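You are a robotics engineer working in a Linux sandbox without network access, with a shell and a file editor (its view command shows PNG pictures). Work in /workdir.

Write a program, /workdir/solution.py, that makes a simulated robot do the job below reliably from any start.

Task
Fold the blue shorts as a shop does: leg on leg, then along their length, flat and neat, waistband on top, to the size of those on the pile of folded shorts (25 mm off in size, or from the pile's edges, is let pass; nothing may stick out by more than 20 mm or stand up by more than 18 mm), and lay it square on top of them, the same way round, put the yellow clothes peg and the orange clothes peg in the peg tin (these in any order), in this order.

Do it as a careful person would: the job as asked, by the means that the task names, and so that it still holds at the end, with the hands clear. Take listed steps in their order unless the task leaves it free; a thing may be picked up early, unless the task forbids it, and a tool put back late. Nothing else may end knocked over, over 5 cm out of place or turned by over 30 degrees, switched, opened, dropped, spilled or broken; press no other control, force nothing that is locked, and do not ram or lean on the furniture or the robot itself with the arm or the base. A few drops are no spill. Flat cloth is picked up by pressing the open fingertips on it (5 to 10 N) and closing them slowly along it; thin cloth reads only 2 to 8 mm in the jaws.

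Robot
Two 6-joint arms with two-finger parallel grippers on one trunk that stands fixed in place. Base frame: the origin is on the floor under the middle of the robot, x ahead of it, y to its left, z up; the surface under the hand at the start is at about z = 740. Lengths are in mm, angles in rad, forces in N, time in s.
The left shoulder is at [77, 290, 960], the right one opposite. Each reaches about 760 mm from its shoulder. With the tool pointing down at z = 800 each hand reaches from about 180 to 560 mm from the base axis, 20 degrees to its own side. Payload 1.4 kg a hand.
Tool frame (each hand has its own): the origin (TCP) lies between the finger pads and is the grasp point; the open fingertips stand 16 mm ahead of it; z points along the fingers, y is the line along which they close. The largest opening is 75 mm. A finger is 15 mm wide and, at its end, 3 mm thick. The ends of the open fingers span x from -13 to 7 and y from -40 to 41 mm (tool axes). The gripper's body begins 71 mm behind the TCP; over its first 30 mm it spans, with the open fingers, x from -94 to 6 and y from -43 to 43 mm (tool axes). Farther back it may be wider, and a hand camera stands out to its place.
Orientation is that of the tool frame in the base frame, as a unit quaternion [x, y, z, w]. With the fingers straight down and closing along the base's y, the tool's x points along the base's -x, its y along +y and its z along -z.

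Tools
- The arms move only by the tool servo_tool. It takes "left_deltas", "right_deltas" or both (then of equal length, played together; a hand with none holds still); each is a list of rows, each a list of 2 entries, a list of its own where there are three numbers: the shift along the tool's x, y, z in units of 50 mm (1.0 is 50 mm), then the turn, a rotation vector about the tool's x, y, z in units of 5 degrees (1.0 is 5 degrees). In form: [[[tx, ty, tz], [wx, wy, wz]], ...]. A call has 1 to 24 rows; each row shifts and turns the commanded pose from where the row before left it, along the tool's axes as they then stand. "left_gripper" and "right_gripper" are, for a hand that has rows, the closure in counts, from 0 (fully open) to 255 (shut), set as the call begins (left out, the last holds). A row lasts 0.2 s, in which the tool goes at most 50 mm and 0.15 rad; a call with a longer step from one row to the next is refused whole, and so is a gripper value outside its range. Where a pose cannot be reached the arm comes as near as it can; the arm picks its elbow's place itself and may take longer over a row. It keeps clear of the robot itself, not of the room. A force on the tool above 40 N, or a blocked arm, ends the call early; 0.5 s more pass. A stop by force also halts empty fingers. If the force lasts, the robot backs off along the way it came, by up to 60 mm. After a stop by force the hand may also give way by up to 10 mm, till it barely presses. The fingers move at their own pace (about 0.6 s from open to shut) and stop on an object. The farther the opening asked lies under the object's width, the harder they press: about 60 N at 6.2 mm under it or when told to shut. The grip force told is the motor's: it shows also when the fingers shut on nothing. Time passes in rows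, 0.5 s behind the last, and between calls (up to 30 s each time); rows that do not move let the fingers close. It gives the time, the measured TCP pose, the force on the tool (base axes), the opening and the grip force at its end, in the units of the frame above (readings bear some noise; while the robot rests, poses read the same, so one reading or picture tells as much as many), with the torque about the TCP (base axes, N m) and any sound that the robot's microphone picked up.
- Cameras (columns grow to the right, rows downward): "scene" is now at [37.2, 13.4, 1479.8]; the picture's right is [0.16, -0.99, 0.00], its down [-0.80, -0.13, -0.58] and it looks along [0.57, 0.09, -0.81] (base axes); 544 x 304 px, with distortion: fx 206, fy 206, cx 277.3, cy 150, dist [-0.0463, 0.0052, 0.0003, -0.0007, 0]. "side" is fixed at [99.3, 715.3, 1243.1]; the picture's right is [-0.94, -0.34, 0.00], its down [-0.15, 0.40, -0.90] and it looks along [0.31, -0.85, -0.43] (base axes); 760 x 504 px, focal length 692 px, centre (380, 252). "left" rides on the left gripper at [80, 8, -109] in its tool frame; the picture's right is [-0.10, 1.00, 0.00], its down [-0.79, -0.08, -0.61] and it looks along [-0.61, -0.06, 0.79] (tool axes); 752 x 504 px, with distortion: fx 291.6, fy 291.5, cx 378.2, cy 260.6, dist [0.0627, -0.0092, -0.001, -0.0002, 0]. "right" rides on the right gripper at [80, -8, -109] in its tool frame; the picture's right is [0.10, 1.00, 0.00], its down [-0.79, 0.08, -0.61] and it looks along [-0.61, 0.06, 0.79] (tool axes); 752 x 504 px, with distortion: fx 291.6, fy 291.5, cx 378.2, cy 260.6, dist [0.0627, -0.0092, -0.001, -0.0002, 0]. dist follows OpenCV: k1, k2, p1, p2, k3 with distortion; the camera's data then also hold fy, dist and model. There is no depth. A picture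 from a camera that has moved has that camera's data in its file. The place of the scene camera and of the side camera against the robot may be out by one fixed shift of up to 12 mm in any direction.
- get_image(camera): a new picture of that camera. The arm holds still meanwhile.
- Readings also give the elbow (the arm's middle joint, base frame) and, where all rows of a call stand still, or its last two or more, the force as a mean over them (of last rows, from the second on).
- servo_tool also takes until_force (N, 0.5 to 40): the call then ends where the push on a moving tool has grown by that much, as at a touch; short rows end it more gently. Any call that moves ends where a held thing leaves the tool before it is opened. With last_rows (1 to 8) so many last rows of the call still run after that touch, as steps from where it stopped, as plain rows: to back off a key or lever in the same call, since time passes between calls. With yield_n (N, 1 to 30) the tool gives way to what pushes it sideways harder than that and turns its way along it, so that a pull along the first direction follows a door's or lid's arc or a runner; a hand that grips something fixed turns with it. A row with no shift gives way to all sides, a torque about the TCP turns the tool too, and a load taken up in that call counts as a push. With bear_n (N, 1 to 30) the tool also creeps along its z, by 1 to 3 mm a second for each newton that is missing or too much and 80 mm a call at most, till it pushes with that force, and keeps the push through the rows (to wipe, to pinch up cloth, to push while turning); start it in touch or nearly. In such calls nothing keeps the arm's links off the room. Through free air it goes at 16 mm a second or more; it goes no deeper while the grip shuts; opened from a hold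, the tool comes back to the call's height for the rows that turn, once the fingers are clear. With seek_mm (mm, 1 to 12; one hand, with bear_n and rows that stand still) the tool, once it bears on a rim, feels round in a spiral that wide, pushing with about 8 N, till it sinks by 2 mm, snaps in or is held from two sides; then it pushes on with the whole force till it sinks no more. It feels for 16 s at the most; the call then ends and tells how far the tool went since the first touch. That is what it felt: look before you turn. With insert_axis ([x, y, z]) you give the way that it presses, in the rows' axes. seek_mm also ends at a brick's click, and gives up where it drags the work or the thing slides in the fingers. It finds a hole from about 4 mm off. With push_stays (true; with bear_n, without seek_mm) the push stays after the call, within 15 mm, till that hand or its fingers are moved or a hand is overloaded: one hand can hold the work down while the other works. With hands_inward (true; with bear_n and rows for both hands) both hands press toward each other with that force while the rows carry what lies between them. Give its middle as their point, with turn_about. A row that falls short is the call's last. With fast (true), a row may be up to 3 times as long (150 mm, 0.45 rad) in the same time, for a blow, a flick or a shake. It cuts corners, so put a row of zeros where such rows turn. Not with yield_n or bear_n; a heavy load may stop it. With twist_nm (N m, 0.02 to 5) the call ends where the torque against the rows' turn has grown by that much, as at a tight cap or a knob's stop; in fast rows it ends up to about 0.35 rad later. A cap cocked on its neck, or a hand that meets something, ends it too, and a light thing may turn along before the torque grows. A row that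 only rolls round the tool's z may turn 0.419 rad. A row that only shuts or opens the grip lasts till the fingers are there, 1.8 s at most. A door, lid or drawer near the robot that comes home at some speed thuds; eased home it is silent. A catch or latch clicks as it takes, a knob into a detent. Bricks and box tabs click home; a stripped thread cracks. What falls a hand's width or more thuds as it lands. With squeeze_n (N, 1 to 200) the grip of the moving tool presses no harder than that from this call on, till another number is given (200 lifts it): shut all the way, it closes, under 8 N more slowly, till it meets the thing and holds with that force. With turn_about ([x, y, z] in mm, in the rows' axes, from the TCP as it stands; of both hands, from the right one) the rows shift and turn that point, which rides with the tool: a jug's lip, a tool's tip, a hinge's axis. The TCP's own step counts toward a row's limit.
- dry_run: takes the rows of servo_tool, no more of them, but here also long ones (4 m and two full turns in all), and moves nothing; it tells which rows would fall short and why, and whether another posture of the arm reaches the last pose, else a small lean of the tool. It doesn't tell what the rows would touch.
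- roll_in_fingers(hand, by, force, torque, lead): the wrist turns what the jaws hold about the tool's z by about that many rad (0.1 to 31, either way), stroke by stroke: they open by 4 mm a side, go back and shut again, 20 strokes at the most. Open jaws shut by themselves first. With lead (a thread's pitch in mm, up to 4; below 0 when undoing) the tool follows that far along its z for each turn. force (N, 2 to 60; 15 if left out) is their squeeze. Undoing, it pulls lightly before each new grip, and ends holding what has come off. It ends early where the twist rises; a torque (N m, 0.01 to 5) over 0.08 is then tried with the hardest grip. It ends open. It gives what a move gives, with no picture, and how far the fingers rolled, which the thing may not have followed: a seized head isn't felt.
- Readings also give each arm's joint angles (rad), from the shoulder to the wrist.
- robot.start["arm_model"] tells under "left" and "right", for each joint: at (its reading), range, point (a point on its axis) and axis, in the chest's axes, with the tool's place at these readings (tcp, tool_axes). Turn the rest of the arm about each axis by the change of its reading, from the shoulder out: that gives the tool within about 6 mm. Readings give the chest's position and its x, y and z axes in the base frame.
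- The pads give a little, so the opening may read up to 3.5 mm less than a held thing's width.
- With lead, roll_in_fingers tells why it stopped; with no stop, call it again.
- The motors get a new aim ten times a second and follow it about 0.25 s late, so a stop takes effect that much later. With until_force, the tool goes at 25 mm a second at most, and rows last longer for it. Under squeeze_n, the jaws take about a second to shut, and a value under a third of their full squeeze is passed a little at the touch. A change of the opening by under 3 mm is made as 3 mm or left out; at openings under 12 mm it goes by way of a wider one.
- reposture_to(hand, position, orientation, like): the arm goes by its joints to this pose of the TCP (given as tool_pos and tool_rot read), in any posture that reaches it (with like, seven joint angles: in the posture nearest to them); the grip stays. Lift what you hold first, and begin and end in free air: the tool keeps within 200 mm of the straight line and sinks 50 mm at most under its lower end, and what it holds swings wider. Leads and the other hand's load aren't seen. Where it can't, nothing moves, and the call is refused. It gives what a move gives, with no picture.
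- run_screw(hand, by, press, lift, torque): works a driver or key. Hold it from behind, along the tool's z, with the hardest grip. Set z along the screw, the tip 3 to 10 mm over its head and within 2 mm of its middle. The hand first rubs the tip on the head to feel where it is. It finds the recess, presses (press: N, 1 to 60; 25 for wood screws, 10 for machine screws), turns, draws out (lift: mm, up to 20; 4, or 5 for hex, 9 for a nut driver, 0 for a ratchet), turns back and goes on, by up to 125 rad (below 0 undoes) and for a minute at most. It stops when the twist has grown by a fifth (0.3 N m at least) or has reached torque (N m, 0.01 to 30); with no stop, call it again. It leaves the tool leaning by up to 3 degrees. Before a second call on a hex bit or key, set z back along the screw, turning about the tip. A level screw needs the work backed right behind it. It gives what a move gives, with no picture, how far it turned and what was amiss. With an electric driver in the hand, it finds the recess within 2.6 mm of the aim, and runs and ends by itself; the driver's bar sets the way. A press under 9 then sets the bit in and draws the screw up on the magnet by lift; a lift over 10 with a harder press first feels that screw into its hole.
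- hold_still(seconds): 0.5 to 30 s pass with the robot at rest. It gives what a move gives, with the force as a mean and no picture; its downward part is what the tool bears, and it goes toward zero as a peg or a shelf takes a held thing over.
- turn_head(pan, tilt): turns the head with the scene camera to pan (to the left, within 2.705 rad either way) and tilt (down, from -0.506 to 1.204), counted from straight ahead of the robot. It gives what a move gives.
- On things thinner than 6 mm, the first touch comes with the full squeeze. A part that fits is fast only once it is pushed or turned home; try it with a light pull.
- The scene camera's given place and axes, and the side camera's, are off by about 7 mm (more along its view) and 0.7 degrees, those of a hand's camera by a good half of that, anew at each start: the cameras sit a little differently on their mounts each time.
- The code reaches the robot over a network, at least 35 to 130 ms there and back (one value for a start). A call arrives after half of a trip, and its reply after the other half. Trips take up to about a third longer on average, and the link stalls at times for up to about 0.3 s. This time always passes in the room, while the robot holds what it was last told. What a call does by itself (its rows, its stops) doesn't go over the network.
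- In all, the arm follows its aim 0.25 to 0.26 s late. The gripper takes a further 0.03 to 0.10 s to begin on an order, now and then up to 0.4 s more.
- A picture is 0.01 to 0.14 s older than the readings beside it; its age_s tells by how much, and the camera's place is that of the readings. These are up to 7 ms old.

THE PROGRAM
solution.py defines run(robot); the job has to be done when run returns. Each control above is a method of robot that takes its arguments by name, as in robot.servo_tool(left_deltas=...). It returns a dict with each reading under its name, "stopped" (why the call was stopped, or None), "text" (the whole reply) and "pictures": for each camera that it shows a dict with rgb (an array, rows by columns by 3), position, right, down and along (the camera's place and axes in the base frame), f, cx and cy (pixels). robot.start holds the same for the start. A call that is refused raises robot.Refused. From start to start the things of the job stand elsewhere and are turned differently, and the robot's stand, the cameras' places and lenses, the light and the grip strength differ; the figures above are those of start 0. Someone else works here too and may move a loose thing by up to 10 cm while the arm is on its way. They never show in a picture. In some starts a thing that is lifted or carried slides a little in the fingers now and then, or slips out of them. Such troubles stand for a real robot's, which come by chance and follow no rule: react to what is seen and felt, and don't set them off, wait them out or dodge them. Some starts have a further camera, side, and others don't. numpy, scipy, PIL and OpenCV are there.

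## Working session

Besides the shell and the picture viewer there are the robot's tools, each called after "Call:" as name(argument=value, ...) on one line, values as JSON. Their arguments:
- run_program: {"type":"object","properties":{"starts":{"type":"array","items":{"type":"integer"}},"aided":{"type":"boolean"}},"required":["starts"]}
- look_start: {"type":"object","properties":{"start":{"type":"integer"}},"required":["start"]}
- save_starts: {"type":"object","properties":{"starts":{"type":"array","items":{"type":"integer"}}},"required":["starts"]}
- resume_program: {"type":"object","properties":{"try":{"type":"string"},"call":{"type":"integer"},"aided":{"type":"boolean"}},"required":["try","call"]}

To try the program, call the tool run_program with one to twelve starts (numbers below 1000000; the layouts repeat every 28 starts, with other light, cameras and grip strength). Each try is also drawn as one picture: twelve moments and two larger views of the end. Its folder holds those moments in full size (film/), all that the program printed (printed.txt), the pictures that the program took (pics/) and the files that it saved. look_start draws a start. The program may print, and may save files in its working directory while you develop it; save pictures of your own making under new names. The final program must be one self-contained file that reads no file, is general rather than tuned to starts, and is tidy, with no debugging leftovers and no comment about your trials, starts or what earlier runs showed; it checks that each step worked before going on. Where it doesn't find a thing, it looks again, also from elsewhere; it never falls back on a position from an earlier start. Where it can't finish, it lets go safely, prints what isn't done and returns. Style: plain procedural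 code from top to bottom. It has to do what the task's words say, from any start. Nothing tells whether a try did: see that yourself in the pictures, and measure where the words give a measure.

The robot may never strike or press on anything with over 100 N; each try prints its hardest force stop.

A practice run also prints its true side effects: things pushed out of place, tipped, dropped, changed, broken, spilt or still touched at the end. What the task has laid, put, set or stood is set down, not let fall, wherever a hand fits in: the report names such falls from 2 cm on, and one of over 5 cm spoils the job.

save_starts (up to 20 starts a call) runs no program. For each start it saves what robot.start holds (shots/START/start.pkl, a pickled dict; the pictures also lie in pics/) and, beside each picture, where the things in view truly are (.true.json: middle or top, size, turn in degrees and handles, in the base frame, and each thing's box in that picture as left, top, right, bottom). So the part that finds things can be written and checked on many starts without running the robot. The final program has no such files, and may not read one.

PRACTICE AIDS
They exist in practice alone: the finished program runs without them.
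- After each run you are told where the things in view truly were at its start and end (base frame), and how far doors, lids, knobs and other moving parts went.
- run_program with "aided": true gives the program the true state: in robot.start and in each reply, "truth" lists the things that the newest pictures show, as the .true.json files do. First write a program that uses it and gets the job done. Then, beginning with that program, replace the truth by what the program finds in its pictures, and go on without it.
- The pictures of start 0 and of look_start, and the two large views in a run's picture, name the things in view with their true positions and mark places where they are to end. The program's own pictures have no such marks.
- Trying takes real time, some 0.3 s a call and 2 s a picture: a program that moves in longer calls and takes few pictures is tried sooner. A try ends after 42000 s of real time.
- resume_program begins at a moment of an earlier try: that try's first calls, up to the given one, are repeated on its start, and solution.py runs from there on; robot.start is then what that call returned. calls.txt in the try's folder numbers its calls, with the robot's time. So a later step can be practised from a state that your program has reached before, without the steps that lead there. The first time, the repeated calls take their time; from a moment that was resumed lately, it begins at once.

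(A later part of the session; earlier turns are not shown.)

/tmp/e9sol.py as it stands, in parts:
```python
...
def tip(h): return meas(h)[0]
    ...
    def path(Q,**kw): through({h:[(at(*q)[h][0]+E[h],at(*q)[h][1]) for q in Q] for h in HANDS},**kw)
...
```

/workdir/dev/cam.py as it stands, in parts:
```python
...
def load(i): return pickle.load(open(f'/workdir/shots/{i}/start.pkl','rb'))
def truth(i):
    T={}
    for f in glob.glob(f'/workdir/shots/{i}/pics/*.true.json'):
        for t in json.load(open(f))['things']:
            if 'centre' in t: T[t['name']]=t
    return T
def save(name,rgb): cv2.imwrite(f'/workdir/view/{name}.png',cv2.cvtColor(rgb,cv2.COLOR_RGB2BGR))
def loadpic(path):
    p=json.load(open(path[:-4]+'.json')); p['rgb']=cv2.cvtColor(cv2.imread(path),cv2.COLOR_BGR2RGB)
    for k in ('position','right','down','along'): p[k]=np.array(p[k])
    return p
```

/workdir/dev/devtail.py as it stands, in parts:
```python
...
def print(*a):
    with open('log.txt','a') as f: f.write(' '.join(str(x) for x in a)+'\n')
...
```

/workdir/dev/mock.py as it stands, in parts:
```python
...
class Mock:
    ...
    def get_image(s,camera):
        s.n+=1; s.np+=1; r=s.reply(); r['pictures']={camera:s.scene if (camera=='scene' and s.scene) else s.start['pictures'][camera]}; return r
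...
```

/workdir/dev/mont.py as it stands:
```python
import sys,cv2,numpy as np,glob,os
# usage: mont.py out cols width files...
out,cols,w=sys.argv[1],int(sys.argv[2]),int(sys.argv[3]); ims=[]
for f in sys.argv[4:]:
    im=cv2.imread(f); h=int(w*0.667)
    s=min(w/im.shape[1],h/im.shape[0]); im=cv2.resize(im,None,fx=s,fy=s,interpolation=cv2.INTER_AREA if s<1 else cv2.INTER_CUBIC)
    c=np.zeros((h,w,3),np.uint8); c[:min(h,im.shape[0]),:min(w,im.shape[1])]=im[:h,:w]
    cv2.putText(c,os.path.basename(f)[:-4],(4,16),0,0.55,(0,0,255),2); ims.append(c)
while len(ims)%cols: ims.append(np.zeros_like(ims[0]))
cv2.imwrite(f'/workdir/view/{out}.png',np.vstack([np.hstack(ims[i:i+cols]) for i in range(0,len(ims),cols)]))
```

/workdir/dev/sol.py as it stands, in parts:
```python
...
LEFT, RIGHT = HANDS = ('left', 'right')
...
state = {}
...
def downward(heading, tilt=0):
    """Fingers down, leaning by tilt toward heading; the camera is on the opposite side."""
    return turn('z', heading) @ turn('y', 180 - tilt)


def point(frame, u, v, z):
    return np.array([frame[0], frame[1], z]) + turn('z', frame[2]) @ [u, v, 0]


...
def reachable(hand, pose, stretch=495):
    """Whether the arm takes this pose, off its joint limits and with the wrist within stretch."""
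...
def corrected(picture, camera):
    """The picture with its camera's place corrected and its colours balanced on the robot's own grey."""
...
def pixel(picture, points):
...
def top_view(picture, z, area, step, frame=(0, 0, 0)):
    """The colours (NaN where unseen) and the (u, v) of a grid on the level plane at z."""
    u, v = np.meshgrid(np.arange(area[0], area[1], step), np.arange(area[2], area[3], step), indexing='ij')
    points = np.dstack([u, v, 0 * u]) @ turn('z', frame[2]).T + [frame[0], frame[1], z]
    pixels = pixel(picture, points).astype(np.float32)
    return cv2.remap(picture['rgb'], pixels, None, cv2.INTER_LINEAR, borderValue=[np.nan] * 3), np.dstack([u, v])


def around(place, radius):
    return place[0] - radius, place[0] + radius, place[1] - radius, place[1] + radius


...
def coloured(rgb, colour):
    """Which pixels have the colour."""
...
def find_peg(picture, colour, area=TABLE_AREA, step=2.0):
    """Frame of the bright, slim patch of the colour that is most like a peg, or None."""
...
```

View /workdir/view/a.png

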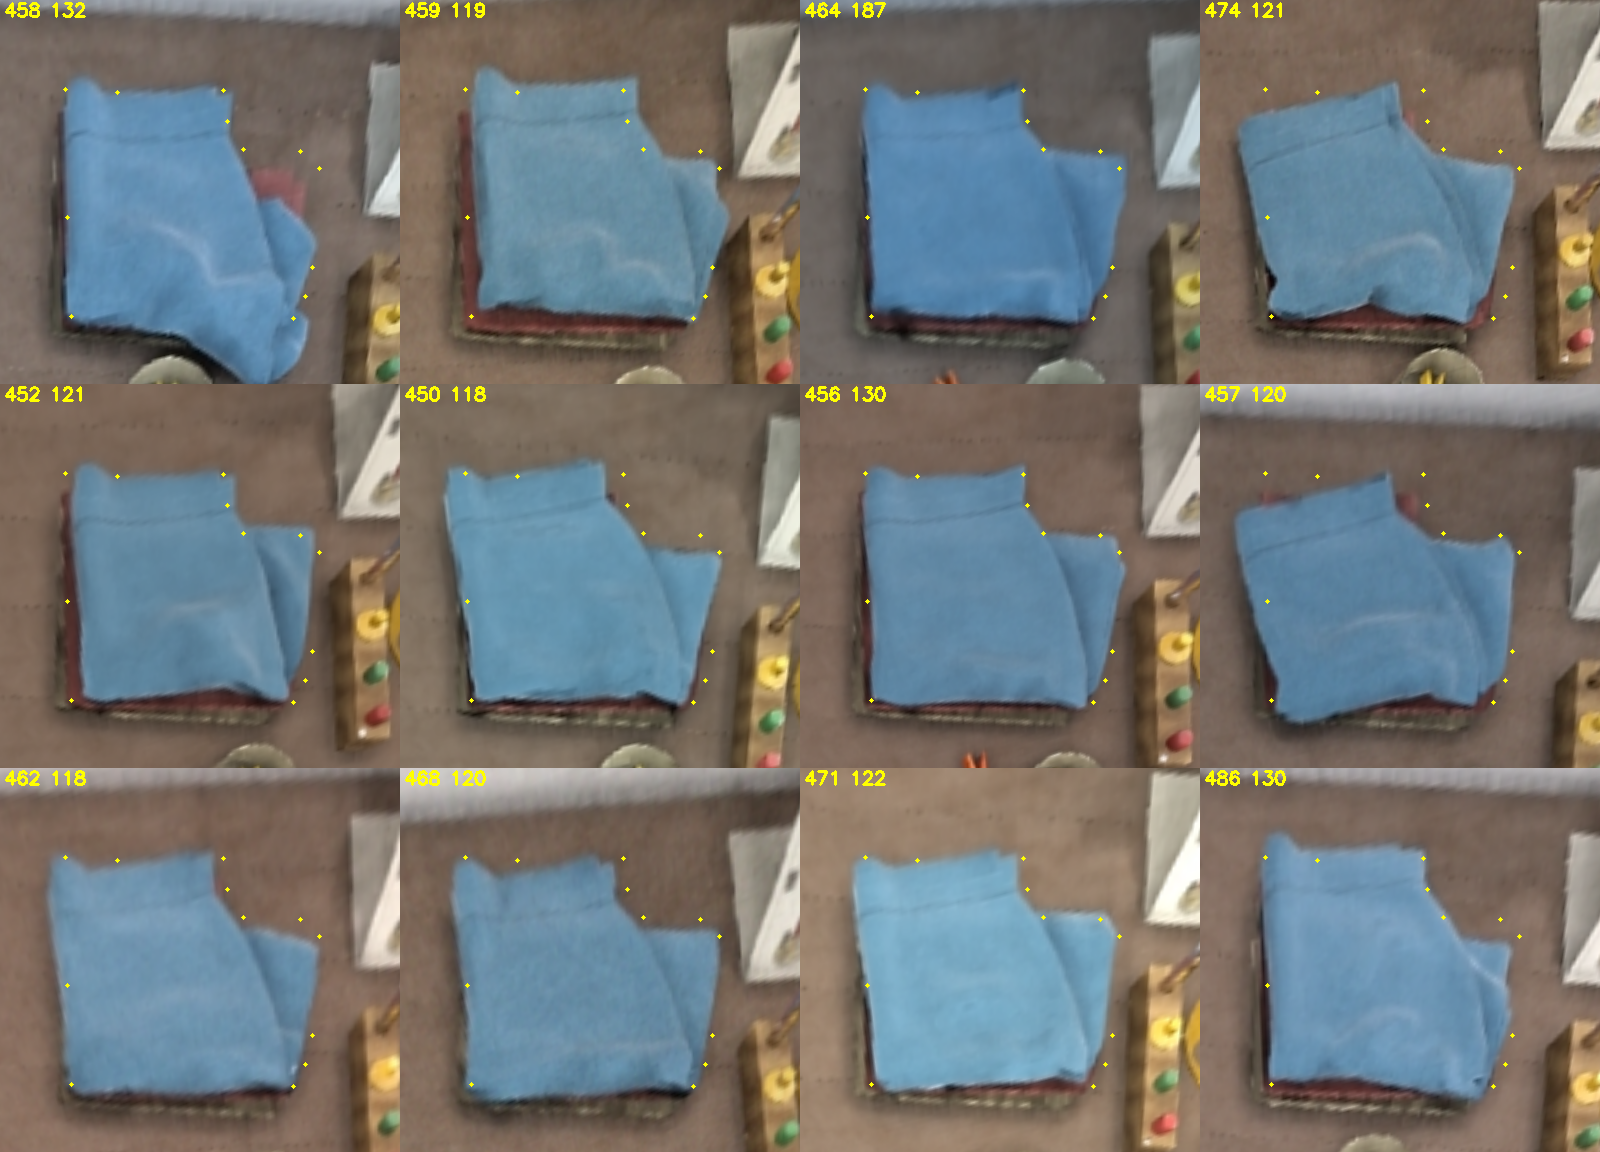

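View /workdir/view/b.png

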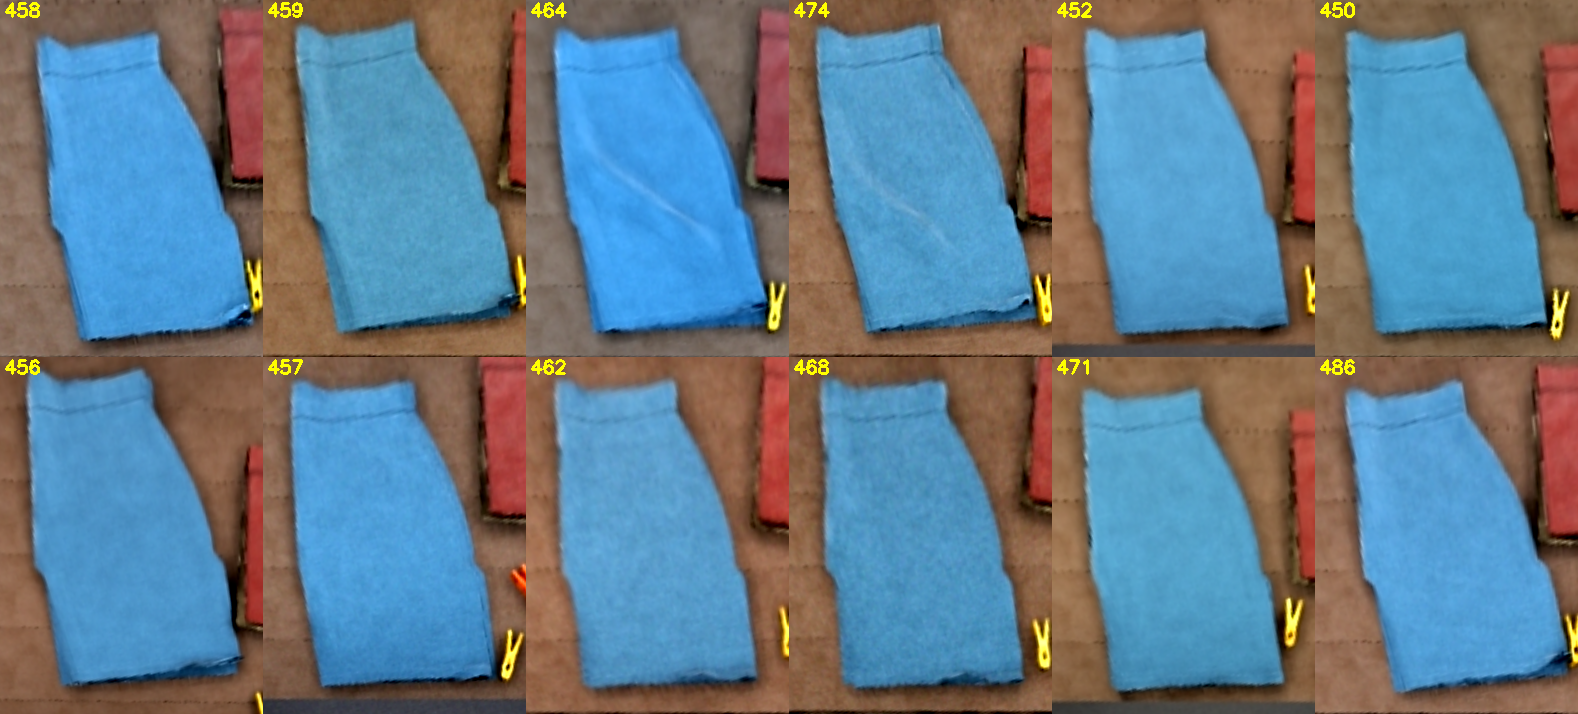

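```bash
cd /workdir/runs; for s in 458 457 474; do echo "== $s"; sed -n '/^halved/,/^On the pile/p' 025_start$s/log.txt | cut -c1-210 | sed 's/  */ /g; s/, /,/g'; done; echo; sed -n '/^On the pile/,$p' 025_start464/log.txt | cut -c1-200
```

```text
== 458
halved [295.3 117.6 4.9] scene err [-2.5 -4. 9.9]
 true top 771.0 [[323,-199,742],[333,-190,765],[780,-44,755],[788,-32,747],[767,147,761]]
 locate left red True [ 1. 12. 16.] [-0.2 -2. -5.7]
 locate right red True [-4. 4. 9.] [5.7 0.9 2. ]
 locate left blue True [5. 1. 1.] [-2.4 -1.2 -2.9]
 locate right blue False [-4. 4. 9.] [5.7 0.9 2. ]
Move cut short: out of reach
 !! ['right hand out of reach,approached as far as the arm can: row 1 (row 1: joint 4 at its end (1 is at the shoulder); short by 21.0 mm and 0.0 rad)'] [[4.08,0.02],[0.0,0.0]]
 locate right blue True [3. 8. 3.] [ 3.2 1.3 -1.7]
 ?? [[23.8,0.02],[69.04,0.06]] []
press t=69 | l [501 103 746] d=[ 7 -6 22] Fz=7 w=75.0 | r [ 517 -119 793] d=[ 4 4 69] Fz=21 w=74.1
pinch t=75 | l [511 98 747] d=[ 17 -11 23] Fz=4 w=7.5 | r [ 508 -121 749] d=[-5 1 25] Fz=4 w=7.2
press t=82 | r [ 516 -118 750] d=[ 3 7 26] Fz=3 w=74.7
pinch t=87 | r [ 515 -116 748] d=[ 2 8 24] Fz=6 w=9.9
hang t=91 | l [ 490 -4 1104] d=[-4 -1 -1] Fz=-5 w=6.9 | r [ 501 -225 1085] d=[ -8 5 -11] Fz=-1 w=9.3
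 grips [ -27.4 -238.8]
pile [ 543.4 -155.5 3.8] true [ 535.9 -154.5 3. ]
sag t=94 | l [ 615 -173 1116] d=[ 2 4 -17] Fz=-2 w=6.6 | r [ 619 -389 1124] d=[-8 0 -9] Fz=1 w=9.0
 dry every row is in reach
sag t=99 | l [ 572 -179 805] d=[ 5 4 -14] Fz=-4 w=6.3 | r [ 576 -392 806] d=[-5 2 -5] Fz=-4 w=9.0
 REP top 852.0 [[96,-276,773],[-2,-293,811],[272,-204,788],[286,-191,775],[286,-18,798]]
 box [[-2,-293,811],[286,-191,775],[287,-12,792],[17,-10,800],[111,-135,790]] 0.29 {}
Laid out: waistband at 276 (least 276),from -6 to -198.
sag t=100 | l [ 568 -178 800] d=[14 6 3] Fz=-2 w=6.6 | r [ 578 -397 805] d=[ 0 -1 17] Fz=1 w=9.0
sag t=102 | l [ 566 -179 798] d=[21 5 17] Fz=-0 w=6.6 | r [ 575 -396 787] d=[ 2 -1 21] Fz=3 w=9.0
release t=103 | l [ 564 -181 797] d=[26 2 31] Fz=2 w=21.0 | r [ 573 -395 781] d=[ 3 -1 19] Fz=2 w=21.9
 REP top 813.0 [[96,-276,773],[3,-300,751],[265,-201,791],[282,-187,777],[278,-13,796]]
 box [[-46,-286,772],[282,-187,777],[279,-6,788],[9,-5,784],[101,-135,782]] 0.32 {}
On the pile: waistband at 270 (least 268),from 0 to -196.
== 457
halved [218.5 200. 1.3] scene err [ 1.4 -0.8 2.9]
 true top 765.0 [[222,-116,742],[222,-105,756],[688,29,756],[693,18,748],[686,210,750]]
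 locate left red True [-7. 0. 31.] [-2.2 -3.6 -5.5]
 locate right red True [-6. 1. 13.] [ 3.5 -0. 4.1]
 locate left blue True [ 8. -5. 0.] [-4.5 -0.9 -0.6]
 locate right blue True [7. 5. 9.] [2. 0.6 3. ]
press t=66 | l [424 175 746] d=[ 6 -1 22] Fz=13 w=75.0 | r [429 -47 754] d=[14 1 30] Fz=14 w=75.0
pinch t=72 | l [437 169 745] d=[19 -8 21] Fz=10 w=9.2 | r [426 -38 754] d=[11 10 30] Fz=12 w=6.8
hang t=76 | l [ 396 64 1107] d=[ -9 0 -14] Fz=-6 w=8.5 | r [ 410 -140 1086] d=[ 0 11 -8] Fz=0 w=6.5
 grips [ -26.1 -231.4]
pile [ 473.9 -102.3 2.7] true [469.6 -94.9 2. ]
sag t=78 | l [ 572 -119 1055] d=[ -5 5 -30] Fz=-1 w=8.2 | r [ 583 -325 1076] d=[-1 4 -9] Fz=1 w=6.5
 dry every row is in reach
sag t=85 | l [ 499 -126 812] d=[ 0 5 -19] Fz=-4 w=7.8 | r [ 505 -337 802] d=[-1 0 -9] Fz=-3 w=6.2
 REP top 817.0 [[204,-295,772],[185,-277,773],[279,-156,792],[288,-159,774],[252,28,778]]
 box [[37,-284,801],[204,-295,772],[252,28,778],[5,-19,816],[123,-128,785]] 0.3 {}
Laid out: waistband at 261 (least 252),from 26 to -158.
sag t=86 | l [ 499 -127 813] d=[ 8 2 11] Fz=1 w=7.8 | r [ 503 -337 793] d=[ 5 -3 1] Fz=-2 w=6.2
sag t=88 | l [ 497 -131 801] d=[14 -5 29] Fz=4 w=7.8 | r [ 502 -335 795] d=[ 9 -4 13] Fz=4 w=6.2
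release t=90 | l [ 499 -135 797] d=[ 22 -12 43] Fz=5 w=21.5 | r [ 500 -331 784] d=[10 -4 15] Fz=3 w=22.2
 REP top 813.0 [[204,-297,773],[185,-277,773],[267,-149,791],[281,-153,777],[235,32,766]]
 box [[34,-288,779],[204,-297,773],[235,32,766],[-11,-24,786],[115,-128,783]] 0.31 {}
On the pile: waistband at 254 (least 190),from -52 to -152.
== 474
halved [297.7 124.4 4.7] scene err [ 5.7 -11.3 1. ]
 true top 771.0 [[330,-192,742],[344,-171,759],[791,-12,753],[796,-32,748],[778,162,748]]
 locate left red True [ -1. 23. -17.] [ 1.4 -1.6 0.8]
 locate right red True [-15. 11. -2.] [ 2.9 -0.1 2.8]
 locate left blue True [-14. -3. -5.] [ 1. 1. -0.1]
 locate right blue True [-4. 11. 4.] [0.3 2.5 0.4]
press t=62 | l [504 107 747] d=[ 7 -2 23] Fz=6 w=74.7 | r [ 518 -119 750] d=[ -2 -10 26] Fz=9 w=75.0
pinch t=68 | l [512 101 749] d=[15 -8 25] Fz=7 w=8.7 | r [ 516 -112 749] d=[-4 -3 25] Fz=8 w=3.7
pinch t=77 | r [ 521 -105 749] d=[ 0 4 31] Fz=10 w=6.8
hang t=81 | l [ 507 11 1065] d=[ -6 -3 -14] Fz=-6 w=7.1 | r [ 501 -209 1073] d=[ -6 5 -11] Fz=2 w=6.2
 grips [ -26.5 -230.5]
pile [ 473.9 -156.4 -1.7] true [ 477.8 -160.6 -1. ]
sag t=84 | l [ 561 -187 1109] d=[ -4 1 -24] Fz=-4 w=6.8 | r [ 558 -393 1124] d=[-2 0 -9] Fz=1 w=4.7
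 dry every row is in reach
sag t=89 | l [ 497 -180 804] d=[ 4 7 -21] Fz=-4 w=6.5 | r [ 489 -383 805] d=[ 2 8 -6] Fz=-4 w=4.3
 REP top 822.0 [[189,-310,773],[165,-280,784],[289,-145,787],[299,-168,771],[268,21,765]]
 box [[41,-261,804],[189,-310,773],[267,30,768],[22,-5,815],[138,-119,784]] 0.3 {}
Laid out: waistband at 270 (least 260),from 28 to -163.
sag t=91 | l [ 487 -187 802] d=[ 6 7 -2] Fz=0 w=6.5 | r [ 484 -400 798] d=[ 6 -2 9] Fz=2 w=4.3
sag t=92 | l [ 486 -187 799] d=[ 8 2 14] Fz=3 w=6.5 | r [ 483 -396 785] d=[ 9 -3 11] Fz=3 w=4.3
release t=94 | l [ 485 -189 790] d=[ 8 -3 21] Fz=2 w=22.6 | r [ 480 -394 783] d=[ 9 -4 11] Fz=3 w=22.3
 REP top 814.0 [[188,-313,774],[163,-284,784],[278,-143,790],[290,-165,778],[252,21,761]]
 box [[15,-264,771],[188,-313,774],[250,30,763],[8,-6,793],[126,-123,782]] 0.31 {}
On the pile: waistband at 264 (least 218),from -14 to -160.

On the pile: waistband at 266 (least 262), from 0 to -186.
Done: the blue shorts folded square on the pile
pick yellow [ 344.3 -145.2   -7.3] None t=119 | r [ 356 -103  746] d=[ 5  8 13] Fz=12 w=0.0
pick yellow [ 347.9 -142.    -8.6] None t=141 | r [ 355 -113  767] d=[ 0 -3 -7] Fz=-3 w=0.0
pick yellow [ 349.  -143.1   -8.2] None t=162 | r [ 357 -116  767] d=[ 0 -2 -7] Fz=-1 w=0.0
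pick yellow [ 349.  -145.8   -8.9] None t=182 | r [ 359 -114  762] d=[ 2  2 30] Fz=18 w=0.0
pick yellow [ 348.2 -146.   -10.9] None t=197 | r [ 360 -104  746] d=[ 7  7 16] Fz=12 w=0.0
Not done: the yellow peg in the tin
pick orange [ 447.4 -222.5   24.2] 745.0728543967134 t=213 | r [ 452 -201  761] d=[ -2   0 -13] Fz=-3 w=20.8
  held middle -14
  set True [ 420. -342.] [ 428. -332.  752.] [ 426. -331.  765.]
Done: the orange peg in the tin
end t=228
```

```bash
cd /workdir/runs; sed -n '/^halved/,/^hang/p' 025_start486/log.txt | cut -c1-230 | sed 's/  */ /g; s/, /,/g'; ls 025_start464/pics | grep -E "right.png" | tr '\n' ' '; echo; ls 025_start486/pics | grep -E "png" | tr '\n' ' '; ls 025_start486/film 025_start458/film | tr '\n' ' '
```

```text
halved [301.4 115.5 5.5] scene err [15.5 4. 7.4]
 true top 769.0 [[333,-197,742],[353,-198,769],[794,-24,757],[796,-27,747],[774,160,756]]
 locate left red False [0. 0. 0.] [0. 0. 0.]
 locate right red True [-9. 4. 5.] [5.9 0.3 2.2]
 locate left red True [-4. 19. 20.] [ 0.5 -2.4 -5.6]
Move cut short: out of reach
 !! ['right hand out of reach,approached as far as the arm can: row 4 (row 4: joint 4 at its end (1 is at the shoulder); short by 12.0 mm and 0.052 rad)'] [[7.44,0.04],[17.45,0.08]]
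 locate left blue True [3. 5. 3.] [-1.6 -1.6 -2.7]
 locate right blue False [-9. 4. 5.] [5.9 0.3 2.2]
Move cut short: out of reach
 !! ['right hand out of reach,approached as far as the arm can: row 1 (row 1: joint 4 at its end (1 is at the shoulder); short by 31.0 mm and 0.0 rad)'] [[6.29,0.02],[0.0,0.0]]
 locate right blue True [11. 18. 27.] [ 8.4 0.2 -2. ]
 ?? [[25.87,0.02],[98.99,0.14]] []
press t=68 | l [508 106 749] d=[ 6 -4 25] Fz=8 w=75.0 | r [ 543 -109 817] d=[33 13 93] Fz=27 w=74.4
pinch t=74 | l [513 100 748] d=[11 -9 24] Fz=6 w=7.7 | r [ 521 -118 770] d=[10 5 46] Fz=15 w=2.5
 ?? [[28.44,0.06],[56.57,0.13]] []
 ?? [[28.44,0.06],[61.64,0.13]] []
 ?? [[28.51,0.06],[55.65,0.08]] []
 ?? [[28.43,0.06],[56.03,0.08]] []
pinch t=81 | r [ 527 -109 770] d=[17 13 52] Fz=14 w=6.2
hang t=85 | l [ 488 5 1095] d=[ -9 0 -12] Fz=-5 w=7.2 | r [ 498 -225 1062] d=[-6 8 -6] Fz=1 w=4.9
000_right.png 060_right.png 065_right.png 097_right.png 099_right.png 101_right.png 116_right.png 118_right.png 120_right.png 136_right.png 138_right.png 140_right.png 156_right.png 158_right.png 160_right.png 174_right.png 176_right.png 178_right.png 190_right.png 192_right.png 194_right.png 203_right.png 210_right.png 
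000_left.png 000_right.png 000_scene.png 000_side.png 003_scene.png 004_scene.png 005_scene.png 008_left.png 013_left.png 017_left.png 023_left.png 031_left.png 049_left.png 052_scene.png 053_scene.png 056_left.png 057_right.png 061_left.png 064_left.png 065_right.png 069_right.png 083_scene.png 090_scene.png 099_scene.png 100_scene.png 101_scene.png 102_scene.png 105_right.png 107_right.png 117_right.png 125_right.png 128_scene.png 129_scene.png 130_scene.png 133_right.png 135_right.png 144_right.png 152_right.png 025_start458/film: 00_0s.png 01_4s.png 02_25s.png 03_51s.png 04_62s.png 05_79s.png 06_97s.png 07_109s.png 08_109s.png 09_135s.png 10_142s.png 11_161s.png  025_start486/film: 00_0s.png 01_4s.png 02_24s.png 03_48s.png 04_58s.png 05_80s.png 06_92s.png 07_104s.png 08_104s.png 09_130s.png 10_138s.png 11_156s.png 
```

```bash
cd /workdir/runs; python ../dev/mont.py a 3 560 025_start464/pics/{097,099,101}_right.png 025_start486/pics/{065,069}_right.png 025_start486/film/05_80s.png
```

```text
(no output)
```

View /workdir/view/a.png

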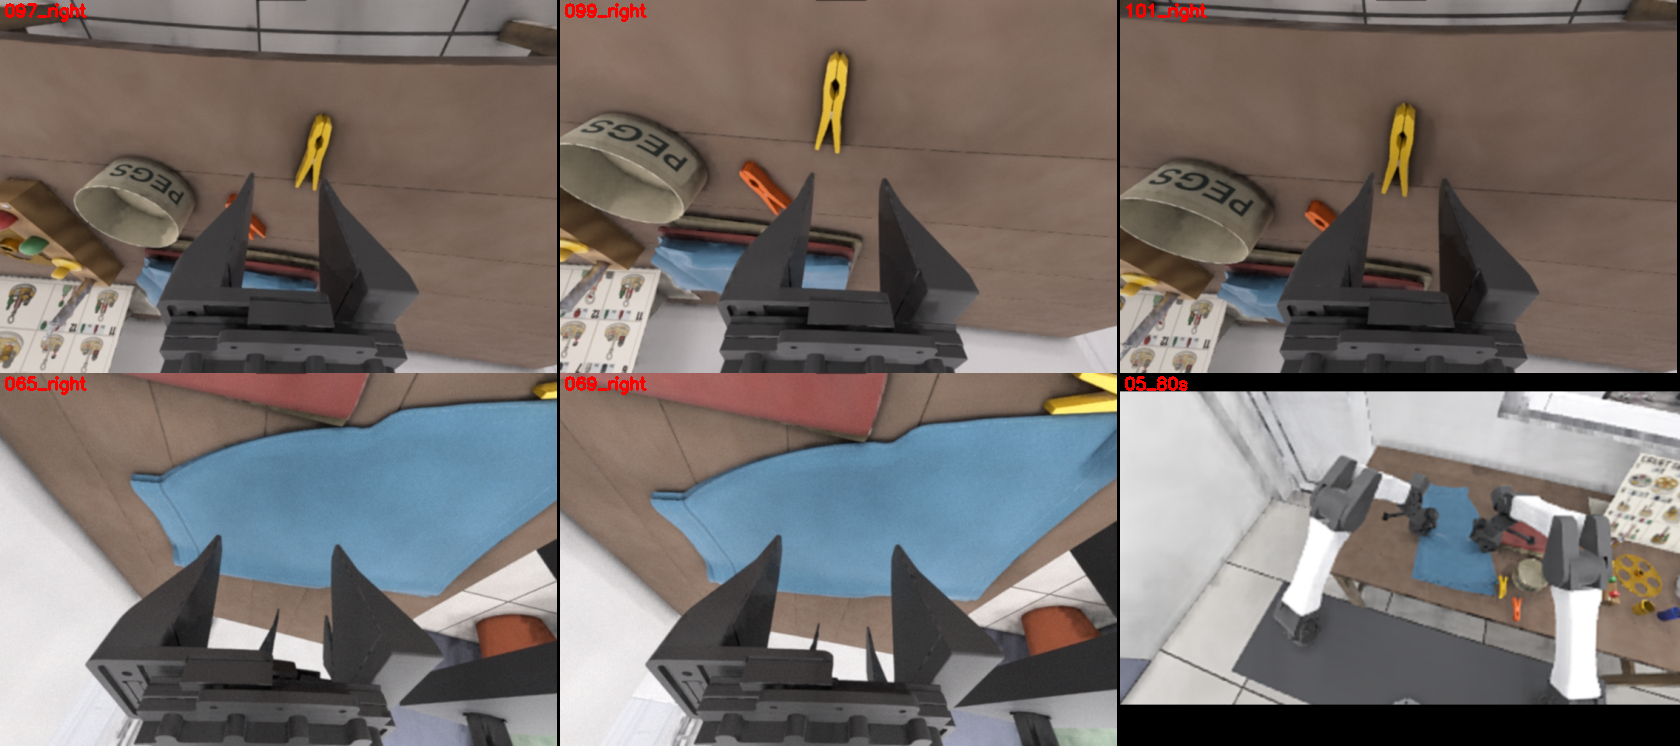

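```bash
cd /workdir/dev; cat clr.py; cat > t6.py <<'E'
import numpy as np, sol as S, cam, json, warnings
from sol import *
from t5 import joints
warnings.simplefilter('ignore'); np.set_printoptions(precision=1,suppress=True)
state['camera error']={c:np.zeros(3) for c in ('scene','left','right')}
for n in ('097','099','101','116','118','120','190','192','194'):
    p=corrected(cam.loadpic(f'/workdir/runs/025_start464/pics/{n}_right.png'),'right'); col='yellow' if n<'190' else 'orange'
    ax=p['axes']; M=np.array([[0.10,1,0],[-0.79,0.08,-0.61],[-0.61,0.06,0.79]]); R=ax.T@M; tip=p['position']-R@[80,-8,-109-14]
    f=find_peg(p,col,around(tip,170),1.0)
    rgb,uv=top_view(p,749,(-70,70,-25,25),0.5,f); m=coloured(rgb,col)>0
    print(n,'tip',tip.round(),'cam',p['position'].round(),'peg',f,'len',np.ptp(uv[m][:,0]))
for L,dx,dy,h in ((10,0,0,0),(10,-14,-42,5),(16,0,0,0),(16,-8,-20,2.5)):
    T=cam.truth(L); c=np.array(T['blue shorts']['own_corners'])[:2,:2].mean(0)+[dx,dy]; f=np.array([*c,h])
    for hd in (85,75,65,55):
        print(L,h,hd,[next((t for t in range(0,50,5) if reachable(RIGHT,(point(f,u,-250,z),downward(h+hd,t)),500)),None) for u,z in ((200,744),(213,785),(210,840),(210,880))])
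E
python t6.py
```

```text
import cam,mock,numpy as np,os,sys
np.set_printoptions(precision=0,suppress=True,linewidth=200)
def handpts(h):
    s=1 if h=='left' else -1
    c=[(x,8*s+y,z) for x,z in ((67,-122),(82,-106),(97,-122),(82,-137),(40,-122)) for y in (-20,0,20)]
    b=[(x,y,z) for x in (-94,-50,6) for y in (-43,0,43) for z in (-66,-101)]+[(x,y,z) for x in (-75,-12) for y in (-30,30) for z in (-130,-170)]
    return np.array(c,float),np.array(b,float)
def clearance(trace,i):
    T=cam.truth(i); c=T['blue shorts']['centre']; x0,y0=c[0]-238,c[1]; last={}; best={'post':(999,),'stand':(999,)}
    for n,h,p,R in trace:
        if h in last:
          for a in np.linspace(0,1,6):
            for nm,pts in zip('cb',handpts(h)):
                X=(pts@R.T+p)*a+(pts@last[h][1].T+last[h][0])*(1-a)
                d=np.hypot(np.maximum(np.hypot(X[:,0]-x0-300,X[:,1]-y0+705)-11,0),np.maximum(X[:,2]-872,0)).min()
                if d<best['post'][0]: best['post']=(round(d),n,nm)
                d=np.linalg.norm(np.maximum(abs(X-[x0+195,y0-705,740])-[85,18,60],0),axis=1).min()
                if d<best['stand'][0]: best['stand']=(round(d),n,nm)
        last[h]=(p,R)
    return best
if __name__=='__main__':
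    T=cam.truth(0); print({k:T[k] for k in ('cruet post','red stopper','mustard lid')})
    os.chdir('/tmp/mock')
    for i in [9,8,3,6,12,17,21,25,20,26,10,11]:
        r=mock.Mock(i); mock.module('/tmp/e9sol.py').run(r); print(i,clearance(r.trace,i),r.n)
097 tip [ 328. -143.  824.] cam [ 226. -139.  930.] peg [ 373.9 -110.9   -6.1] len 100.0
099 tip [ 361. -107.  824.] cam [ 255. -107.  926.] peg [ 357.1 -114.    -7.9] len 91.0
101 tip [ 345. -111.  788.] cam [ 241. -106.  892.] peg [ 363.1 -113.4   -8. ] len 99.5
116 tip [ 327. -135.  826.] cam [ 225. -130.  932.] peg [ 379.5 -109.1   -6.2] len 106.0
118 tip [ 365. -104.  826.] cam [ 260. -103.  928.] peg [ 361.5 -110.5   -8.1] len 94.5
120 tip [ 348. -107.  789.] cam [ 244. -101.  893.] peg [ 368.8 -109.7   -8.1] len 105.0
190 tip [ 431. -224.  826.] cam [ 341. -276.  930.] peg [ 475.5 -197.8   24.6] len 101.5
192 tip [ 466. -200.  827.] cam [ 374. -254.  927.] peg [ 460.3 -194.8   24.9] len 91.0
194 tip [ 451. -200.  791.] cam [ 360. -253.  893.] peg [ 467.8 -194.6   24.3] len 99.5
10 0 85 [5, 10, 15, 25]
10 0 75 [5, 10, 15, 20]
10 0 65 [5, 10, 15, 20]
10 0 55 [10, 10, 15, 20]
10 5 85 [0, 10, 15, 25]
10 5 75 [5, 10, 15, 20]
10 5 65 [5, 10, 15, 20]
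10 5 55 [5, 10, 15, 20]
16 0 85 [15, 20, 25, 30]
16 0 75 [15, 20, 25, 25]
16 0 65 [15, 20, 20, 25]
16 0 55 [15, 20, 20, 25]
16 2.5 85 [15, 20, 25, 30]
16 2.5 75 [15, 20, 20, 25]
16 2.5 65 [15, 20, 20, 25]
16 2.5 55 [15, 15, 20, 25]
```

```bash
cd /workdir/runs; awk '$2>60 && $2<76' 025_start486/calls.txt | tr '\n' ';'; echo; grep -h "held middle" 02[0-5]*/log.txt 019*/log.txt | awk '{print $3}' | sort -n | tr '\n' ' '; cd ../dev; cat > e18.py <<'E'

def run(robot):
    for c in ('side','scene','left','right'):
        try: robot.get_image(camera=c)
        except Exception as e: print(e)
    print(robot.start['text'])
E
cat sol.py devtail.py e18.py > ../solution.py
```

```text
54 61.0 s servo_tool;55 61.8 s servo_tool;56 61.9 s get_image;57 62.3 s get_image;58 63.6 s servo_tool;59 64.4 s servo_tool;60 64.4 s get_image;61 66.5 s servo_tool;62 67.7 s servo_tool;63 73.0 s servo_tool;64 74.3 s servo_tool;65 75.7 s servo_tool;
-19 -16 -15 -14 -14 -13 -10 -9 -9 -8 -7 -7 -6 -6 -6 -6 -5 -5 -5 -5 -4 -4 -4 -4 -4 -4 -4 -3 -3 -3 -3 -3 -3 -3 -2 -2 -2 -2 -2 -2 -1 -1 -1 -1 -1 -1 -0 0 0 1 1 1 1 1 1 1 1 1 2 2 2 2 2 2 2 2 3 3 3 3 3 4 5 5 5 6 6 6 6 6 6 6 6 6 7 7 9 10 10 11 13 30 
```

Call:
resume_program(try="025_start486", call=62, aided=true)

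```text
start 486: the program ran to its end; ended at 68 s after 4 calls; force stops 0; side effects: line shorts is still touched; picture: runs/026_start486/film.png
truly, at the start (base frame, mm): blue shorts middle [553.0, 160.0, 743.0], its own corners (two of the hem, then the upper outer ends) [[315.0, -157.0, 746.0], [315.0, 477.0, 746.0], [795.0, 358.0, 747.0], [794.0, -35.0, 750.0]], the middle of its top edge [795.0, 160.0, 743.0], 100% lying open; yellow clothes peg middle [377.0, -183.0, 748.0], turned 7.0 degrees; peg tin top [443.0, -288.0, 744.0], turned -108.0 degrees; orange clothes peg middle [320.0, -256.0, 748.0], turned 3.0 degrees; peg tin middle [443.0, -288.0, 765.0], turned -108.0 degrees; red stopper middle [443.0, -545.0, 785.0], turned -90.0 degrees; folded red shorts middle [683.0, -305.0, 764.0], turned -87.0 degrees; folded beige shorts middle [677.0, -300.0, 748.0], turned -89.0 degrees; green stopper middle [495.0, -545.0, 785.0], turned -90.0 degrees; mustard lid middle [556.0, -545.0, 774.0], turned -90.0 degrees; cruet post middle [615.0, -545.0, 806.0], turned -90.0 degrees
truly, at the end (base frame, mm): blue shorts middle [551.0, 1.0, 745.0], its own corners (two of the hem, then the upper outer ends) [[333.0, -197.0, 742.0], [353.0, -198.0, 769.0], [794.0, -24.0, 757.0], [796.0, -27.0, 747.0]], the middle of its top edge [774.0, 159.0, 757.0], 51% lying open; yellow clothes peg middle [383.0, -205.0, 748.0], turned 5.0 degrees; peg tin top [443.0, -288.0, 744.0], turned -108.0 degrees; orange clothes peg middle [320.0, -256.0, 748.0], turned 3.0 degrees; peg tin middle [443.0, -288.0, 765.0], turned -108.0 degrees; folded beige shorts middle [677.0, -300.0, 748.0], turned -89.0 degrees; folded red shorts middle [683.0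, -305.0, 764.0], turned -87.0 degrees; green stopper middle [495.0, -545.0, 785.0], turned -90.0 degrees; red stopper middle [443.0, -545.0, 785.0], turned -90.0 degrees; cruet post middle [615.0, -545.0, 806.0], turned -90.0 degrees
```

```bash
cd /workdir/runs/026_start486; ls pics | tr '\n' ' '; grep -E "right" log.txt | cut -c1-150; python - <<'E'
import cv2,glob,numpy as np
fs=sorted(glob.glob('pics/*.png')); f={k:[x for x in fs if k in x][-1] for k in ('side','scene','left','right')}
a=cv2.resize(cv2.imread(f['side'])[100:400,130:580],(900,600),interpolation=cv2.INTER_CUBIC); b=cv2.resize(cv2.imread(f['scene'])[40:240,190:490],(900,600),interpolation=cv2.INTER_CUBIC)
c=cv2.resize(cv2.imread(f['left']),(900,600)); d=cv2.resize(cv2.imread(f['right']),(900,600))
cv2.imwrite('/workdir/view/a.png',np.vstack([np.hstack([a,b]),np.hstack([c,d])]))
E
```

```text
075_side.json 075_side.png 076_scene.json 076_scene.png 077_left.json 077_left.png 078_right.json 078_right.png right_tool_pos: [532.4, -130.9, 803.2]
right_tool_rot: [0.7, -0.697, -0.114, -0.104]
right_wrist_force: [-4.2, -1.4, 27.0]
right_torque: [-0.32, -0.48, -0.11]
right_grip_width: 74.4
right_gripper_force: 0.1
right_joint angles: [0.326, 1.033, 0.0, 0.965, 1.056, 1.274, -1.236]
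right_elbow: [294.1, -221.2, 1094.9]
right joints allow a turn about the tool's z of: [3.316, -0.698]
```

View /workdir/view/a.png

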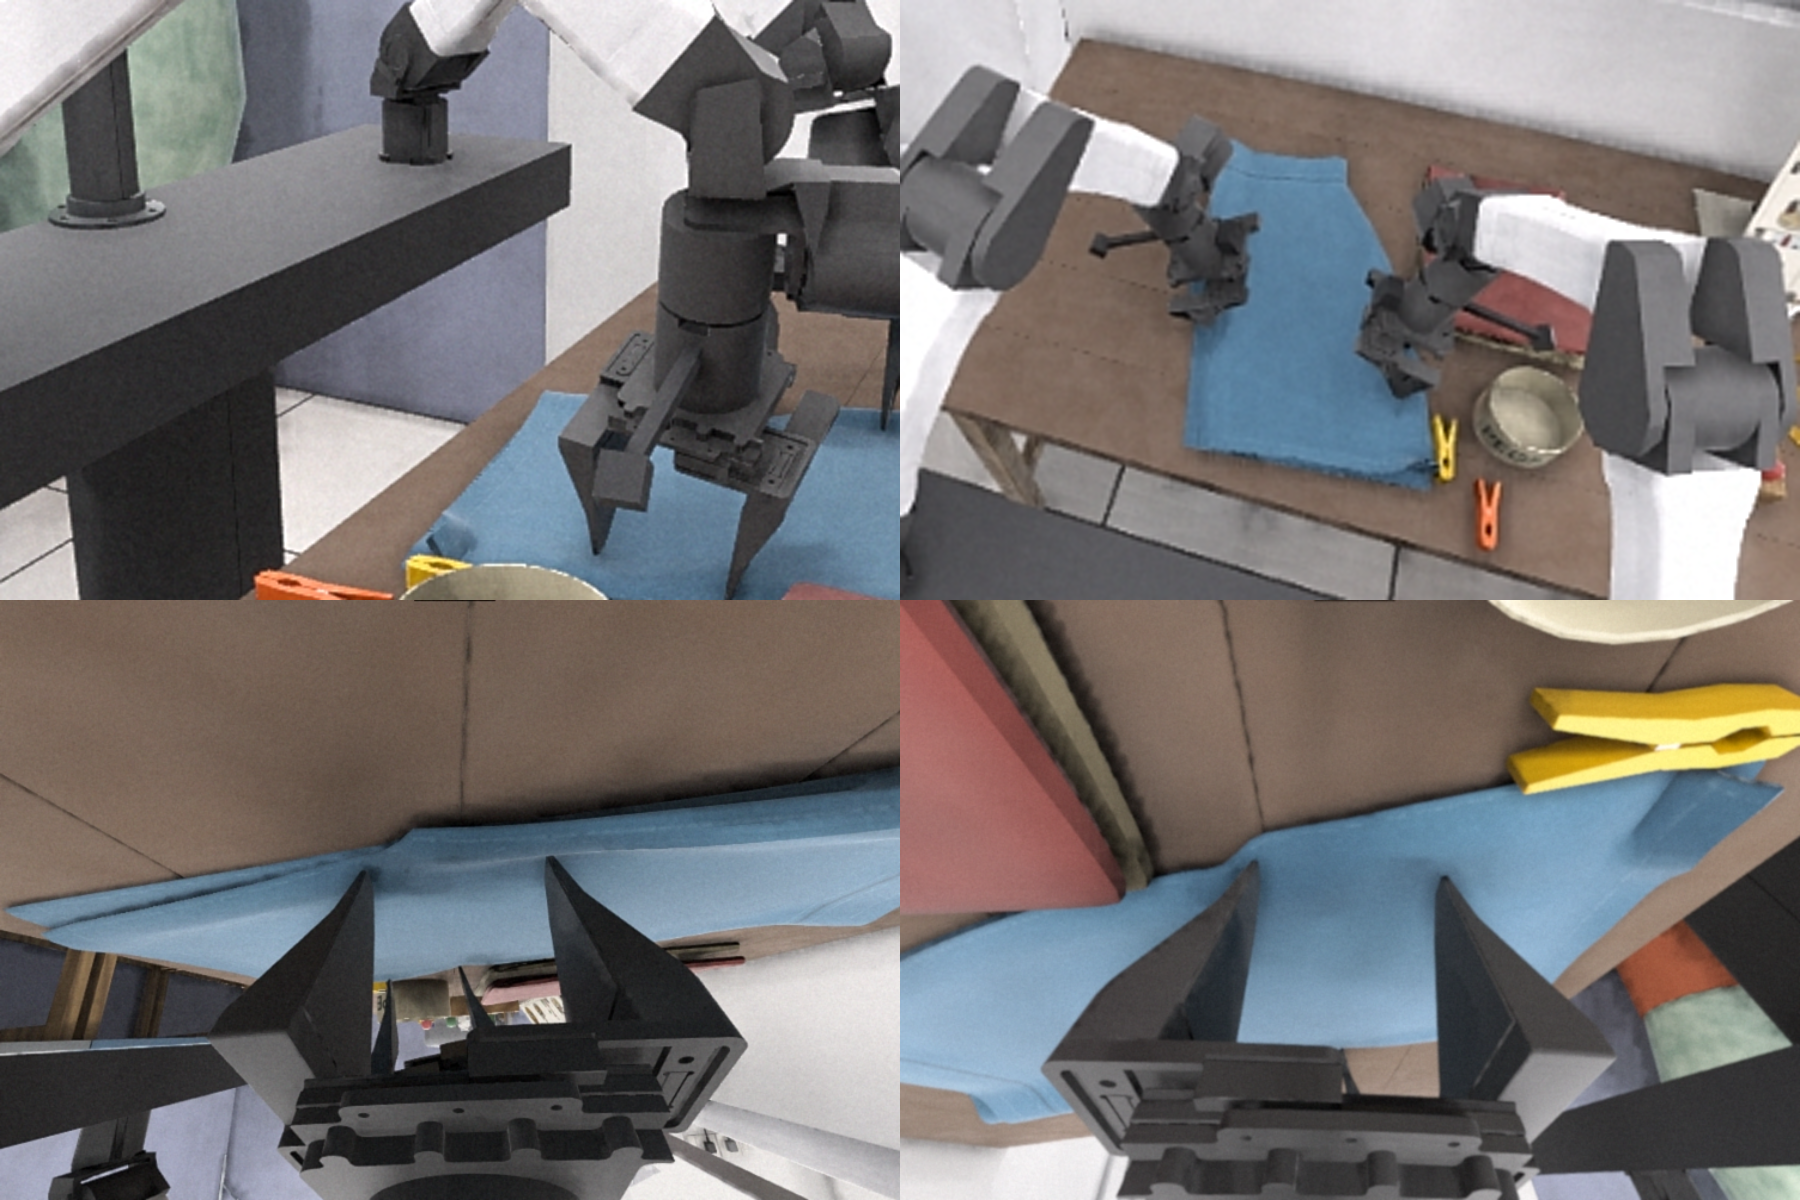

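```bash
cd /workdir/runs/026_start486; python - <<'E'
import sys; sys.path.insert(0,'/workdir/dev')
import cam,numpy as np,json
for f,s in (('pics/078_right.png',-8),('pics/077_left.png',8)):
    p=cam.loadpic(f); ax=np.array([p['right'],p['down'],p['along']]); k=1 if s<0 else -1
    M=np.array([[0.10*k,1,0],[-0.79,0.08*k,-0.61],[-0.61,0.06*k,0.79]]); R=ax.T@M; print(f,(p['position']-R@[80,s,-109]).round(),R.round(2).tolist())
E
cat log.txt | cut -c1-200 | head -30; sed -n 50,64p ../025_start486/calls.txt
```

```text
pics/078_right.png [ 526. -134.  797.] [[-0.01, -1.0, -0.04], [-0.96, 0.0, 0.3], [-0.3, 0.04, -0.95]]
pics/077_left.png [503. 109. 758.] [[-0.03, 1.0, 0.04], [0.85, 0.05, -0.53], [-0.54, 0.02, -0.84]]
time_s: 67.7
left_tool_pos: [503.7, 108.7, 757.7]
left_tool_rot: [0.665, 0.694, -0.185, 0.207]
left_wrist_force: [0.7, 1.3, 7.1]
left_torque: [0.08, 0.26, -0.06]
left_grip_width: 75.0
left_gripper_force: 0.0
left_joint angles: [0.309, 0.901, 0.0, 1.454, 0.553, 1.054, -1.155]
left_elbow: [276.0, 231.2, 1124.1]
right_tool_pos: [532.4, -130.9, 803.2]
right_tool_rot: [0.7, -0.697, -0.114, -0.104]
right_wrist_force: [-4.2, -1.4, 27.0]
right_torque: [-0.32, -0.48, -0.11]
right_grip_width: 74.4
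right_gripper_force: 0.1
right_joint angles: [0.326, 1.033, 0.0, 0.965, 1.056, 1.274, -1.236]
right_elbow: [294.1, -221.2, 1094.9]
left joints allow a turn about the tool's z of: [0.873, -3.316]
right joints allow a turn about the tool's z of: [3.316, -0.698]
chest position: [-0.8, 0.3, 959.9]
chest axes: [[1.0, 0.0, 0.0007], [0.0, 1.0, -0.0001], [-0.0007, 0.0001, 1.0]]
head pan, tilt: [0.298, 1.051]
50 57.1 s get_image
51 58.3 s servo_tool
52 59.1 s servo_tool
53 59.1 s get_image
54 61.0 s servo_tool
55 61.8 s servo_tool
56 61.9 s get_image
57 62.3 s get_image
58 63.6 s servo_tool
59 64.4 s servo_tool
60 64.4 s get_image
61 66.5 s servo_tool
62 67.7 s servo_tool
63 73.0 s servo_tool
64 74.3 s servo_tool
```

```bash
cd /workdir/dev; python - <<'E'
import cam,numpy as np,sol as S,cv2
p=cam.loadpic('/workdir/runs/026_start486/pics/078_right.png'); p['axes']=np.array([p['right'],p['down'],p['along']])
pile=np.array([535.9,-154.5,3.])
P={'peg far end':[421,-202,756],'peg mid':[383,-205,756],'pile corner':S.point(pile,1,-5,772),'tin rim':[443,-236,790],'hem low':[333,-197,742]}
for dz in (0,-20,-40):
    q=dict(p,position=p['position']+[0,0,dz]); print(dz,{k:(S.pixel(q,np.array(v,float))*900/752+[900,600]).round().tolist() for k,v in P.items()})
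E
```

```text
0 {'peg far end': [1721.0, 675.0], 'peg mid': [1856.0, 671.0], 'pile corner': [1328.0, 807.0], 'tin rim': [1920.0, 522.0], 'hem low': [1931.0, 690.0]}
-20 {'peg far end': [1766.0, 709.0], 'peg mid': [1917.0, 705.0], 'pile corner': [1326.0, 846.0], 'tin rim': [889.0, 589.0], 'hem low': [1989.0, 721.0]}
-40 {'peg far end': [1824.0, 751.0], 'peg mid': [1994.0, 748.0], 'pile corner': [1324.0, 894.0], 'tin rim': [889.0, 589.0], 'hem low': [889.0, 589.0]}
```

```bash
cd /workdir/dev; python - <<'E'
import cam,numpy as np,sol as S,cv2,json
ims=[]
for f,box,k in (('076_scene',(250,80,430,200),5),('075_side',(380,180,740,420),2.5)):
    p=cam.loadpic(f'/workdir/runs/026_start486/pics/{f}.png'); p['axes']=np.array([p['right'],p['down'],p['along']])
    im=cv2.resize(np.ascontiguousarray(p['rgb'][box[1]:box[3],box[0]:box[2]]),None,fx=k,fy=k,interpolation=cv2.INTER_CUBIC)
    for c,s in (('078_right',-8),('077_left',8)):
        q=cam.loadpic(f'/workdir/runs/026_start486/pics/{c}.png'); ax=np.array([q['right'],q['down'],q['along']]); kk=1 if s<0 else -1
        M=np.array([[0.10*kk,1,0],[-0.79,0.08*kk,-0.61],[-0.61,0.06*kk,0.79]]); R=ax.T@M; t=q['position']-R@[80,s,-109]
        for v,col in (([0,39,16],(255,0,0)),([0,-39,16],(255,0,0)),([80,s,-109],(0,255,0)),([0,0,-166],(255,255,0))):
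            x=(S.pixel(p,t+R@v)-box[:2]+.5)*k; cv2.circle(im,tuple(int(a) for a in x),5,col,-1)
    for v in ([443,-288,790],[383,-205,756]):
        x=(S.pixel(p,np.array(v,float))-box[:2]+.5)*k; cv2.circle(im,tuple(int(a) for a in x),5,(255,0,255),-1)
    ims.append(im); print(json.load(open(f'/workdir/runs/026_start486/pics/{f}.json')).get('age_s'))
cam.save('a',np.hstack(ims))
E
```

```text
0.034
0.051
```

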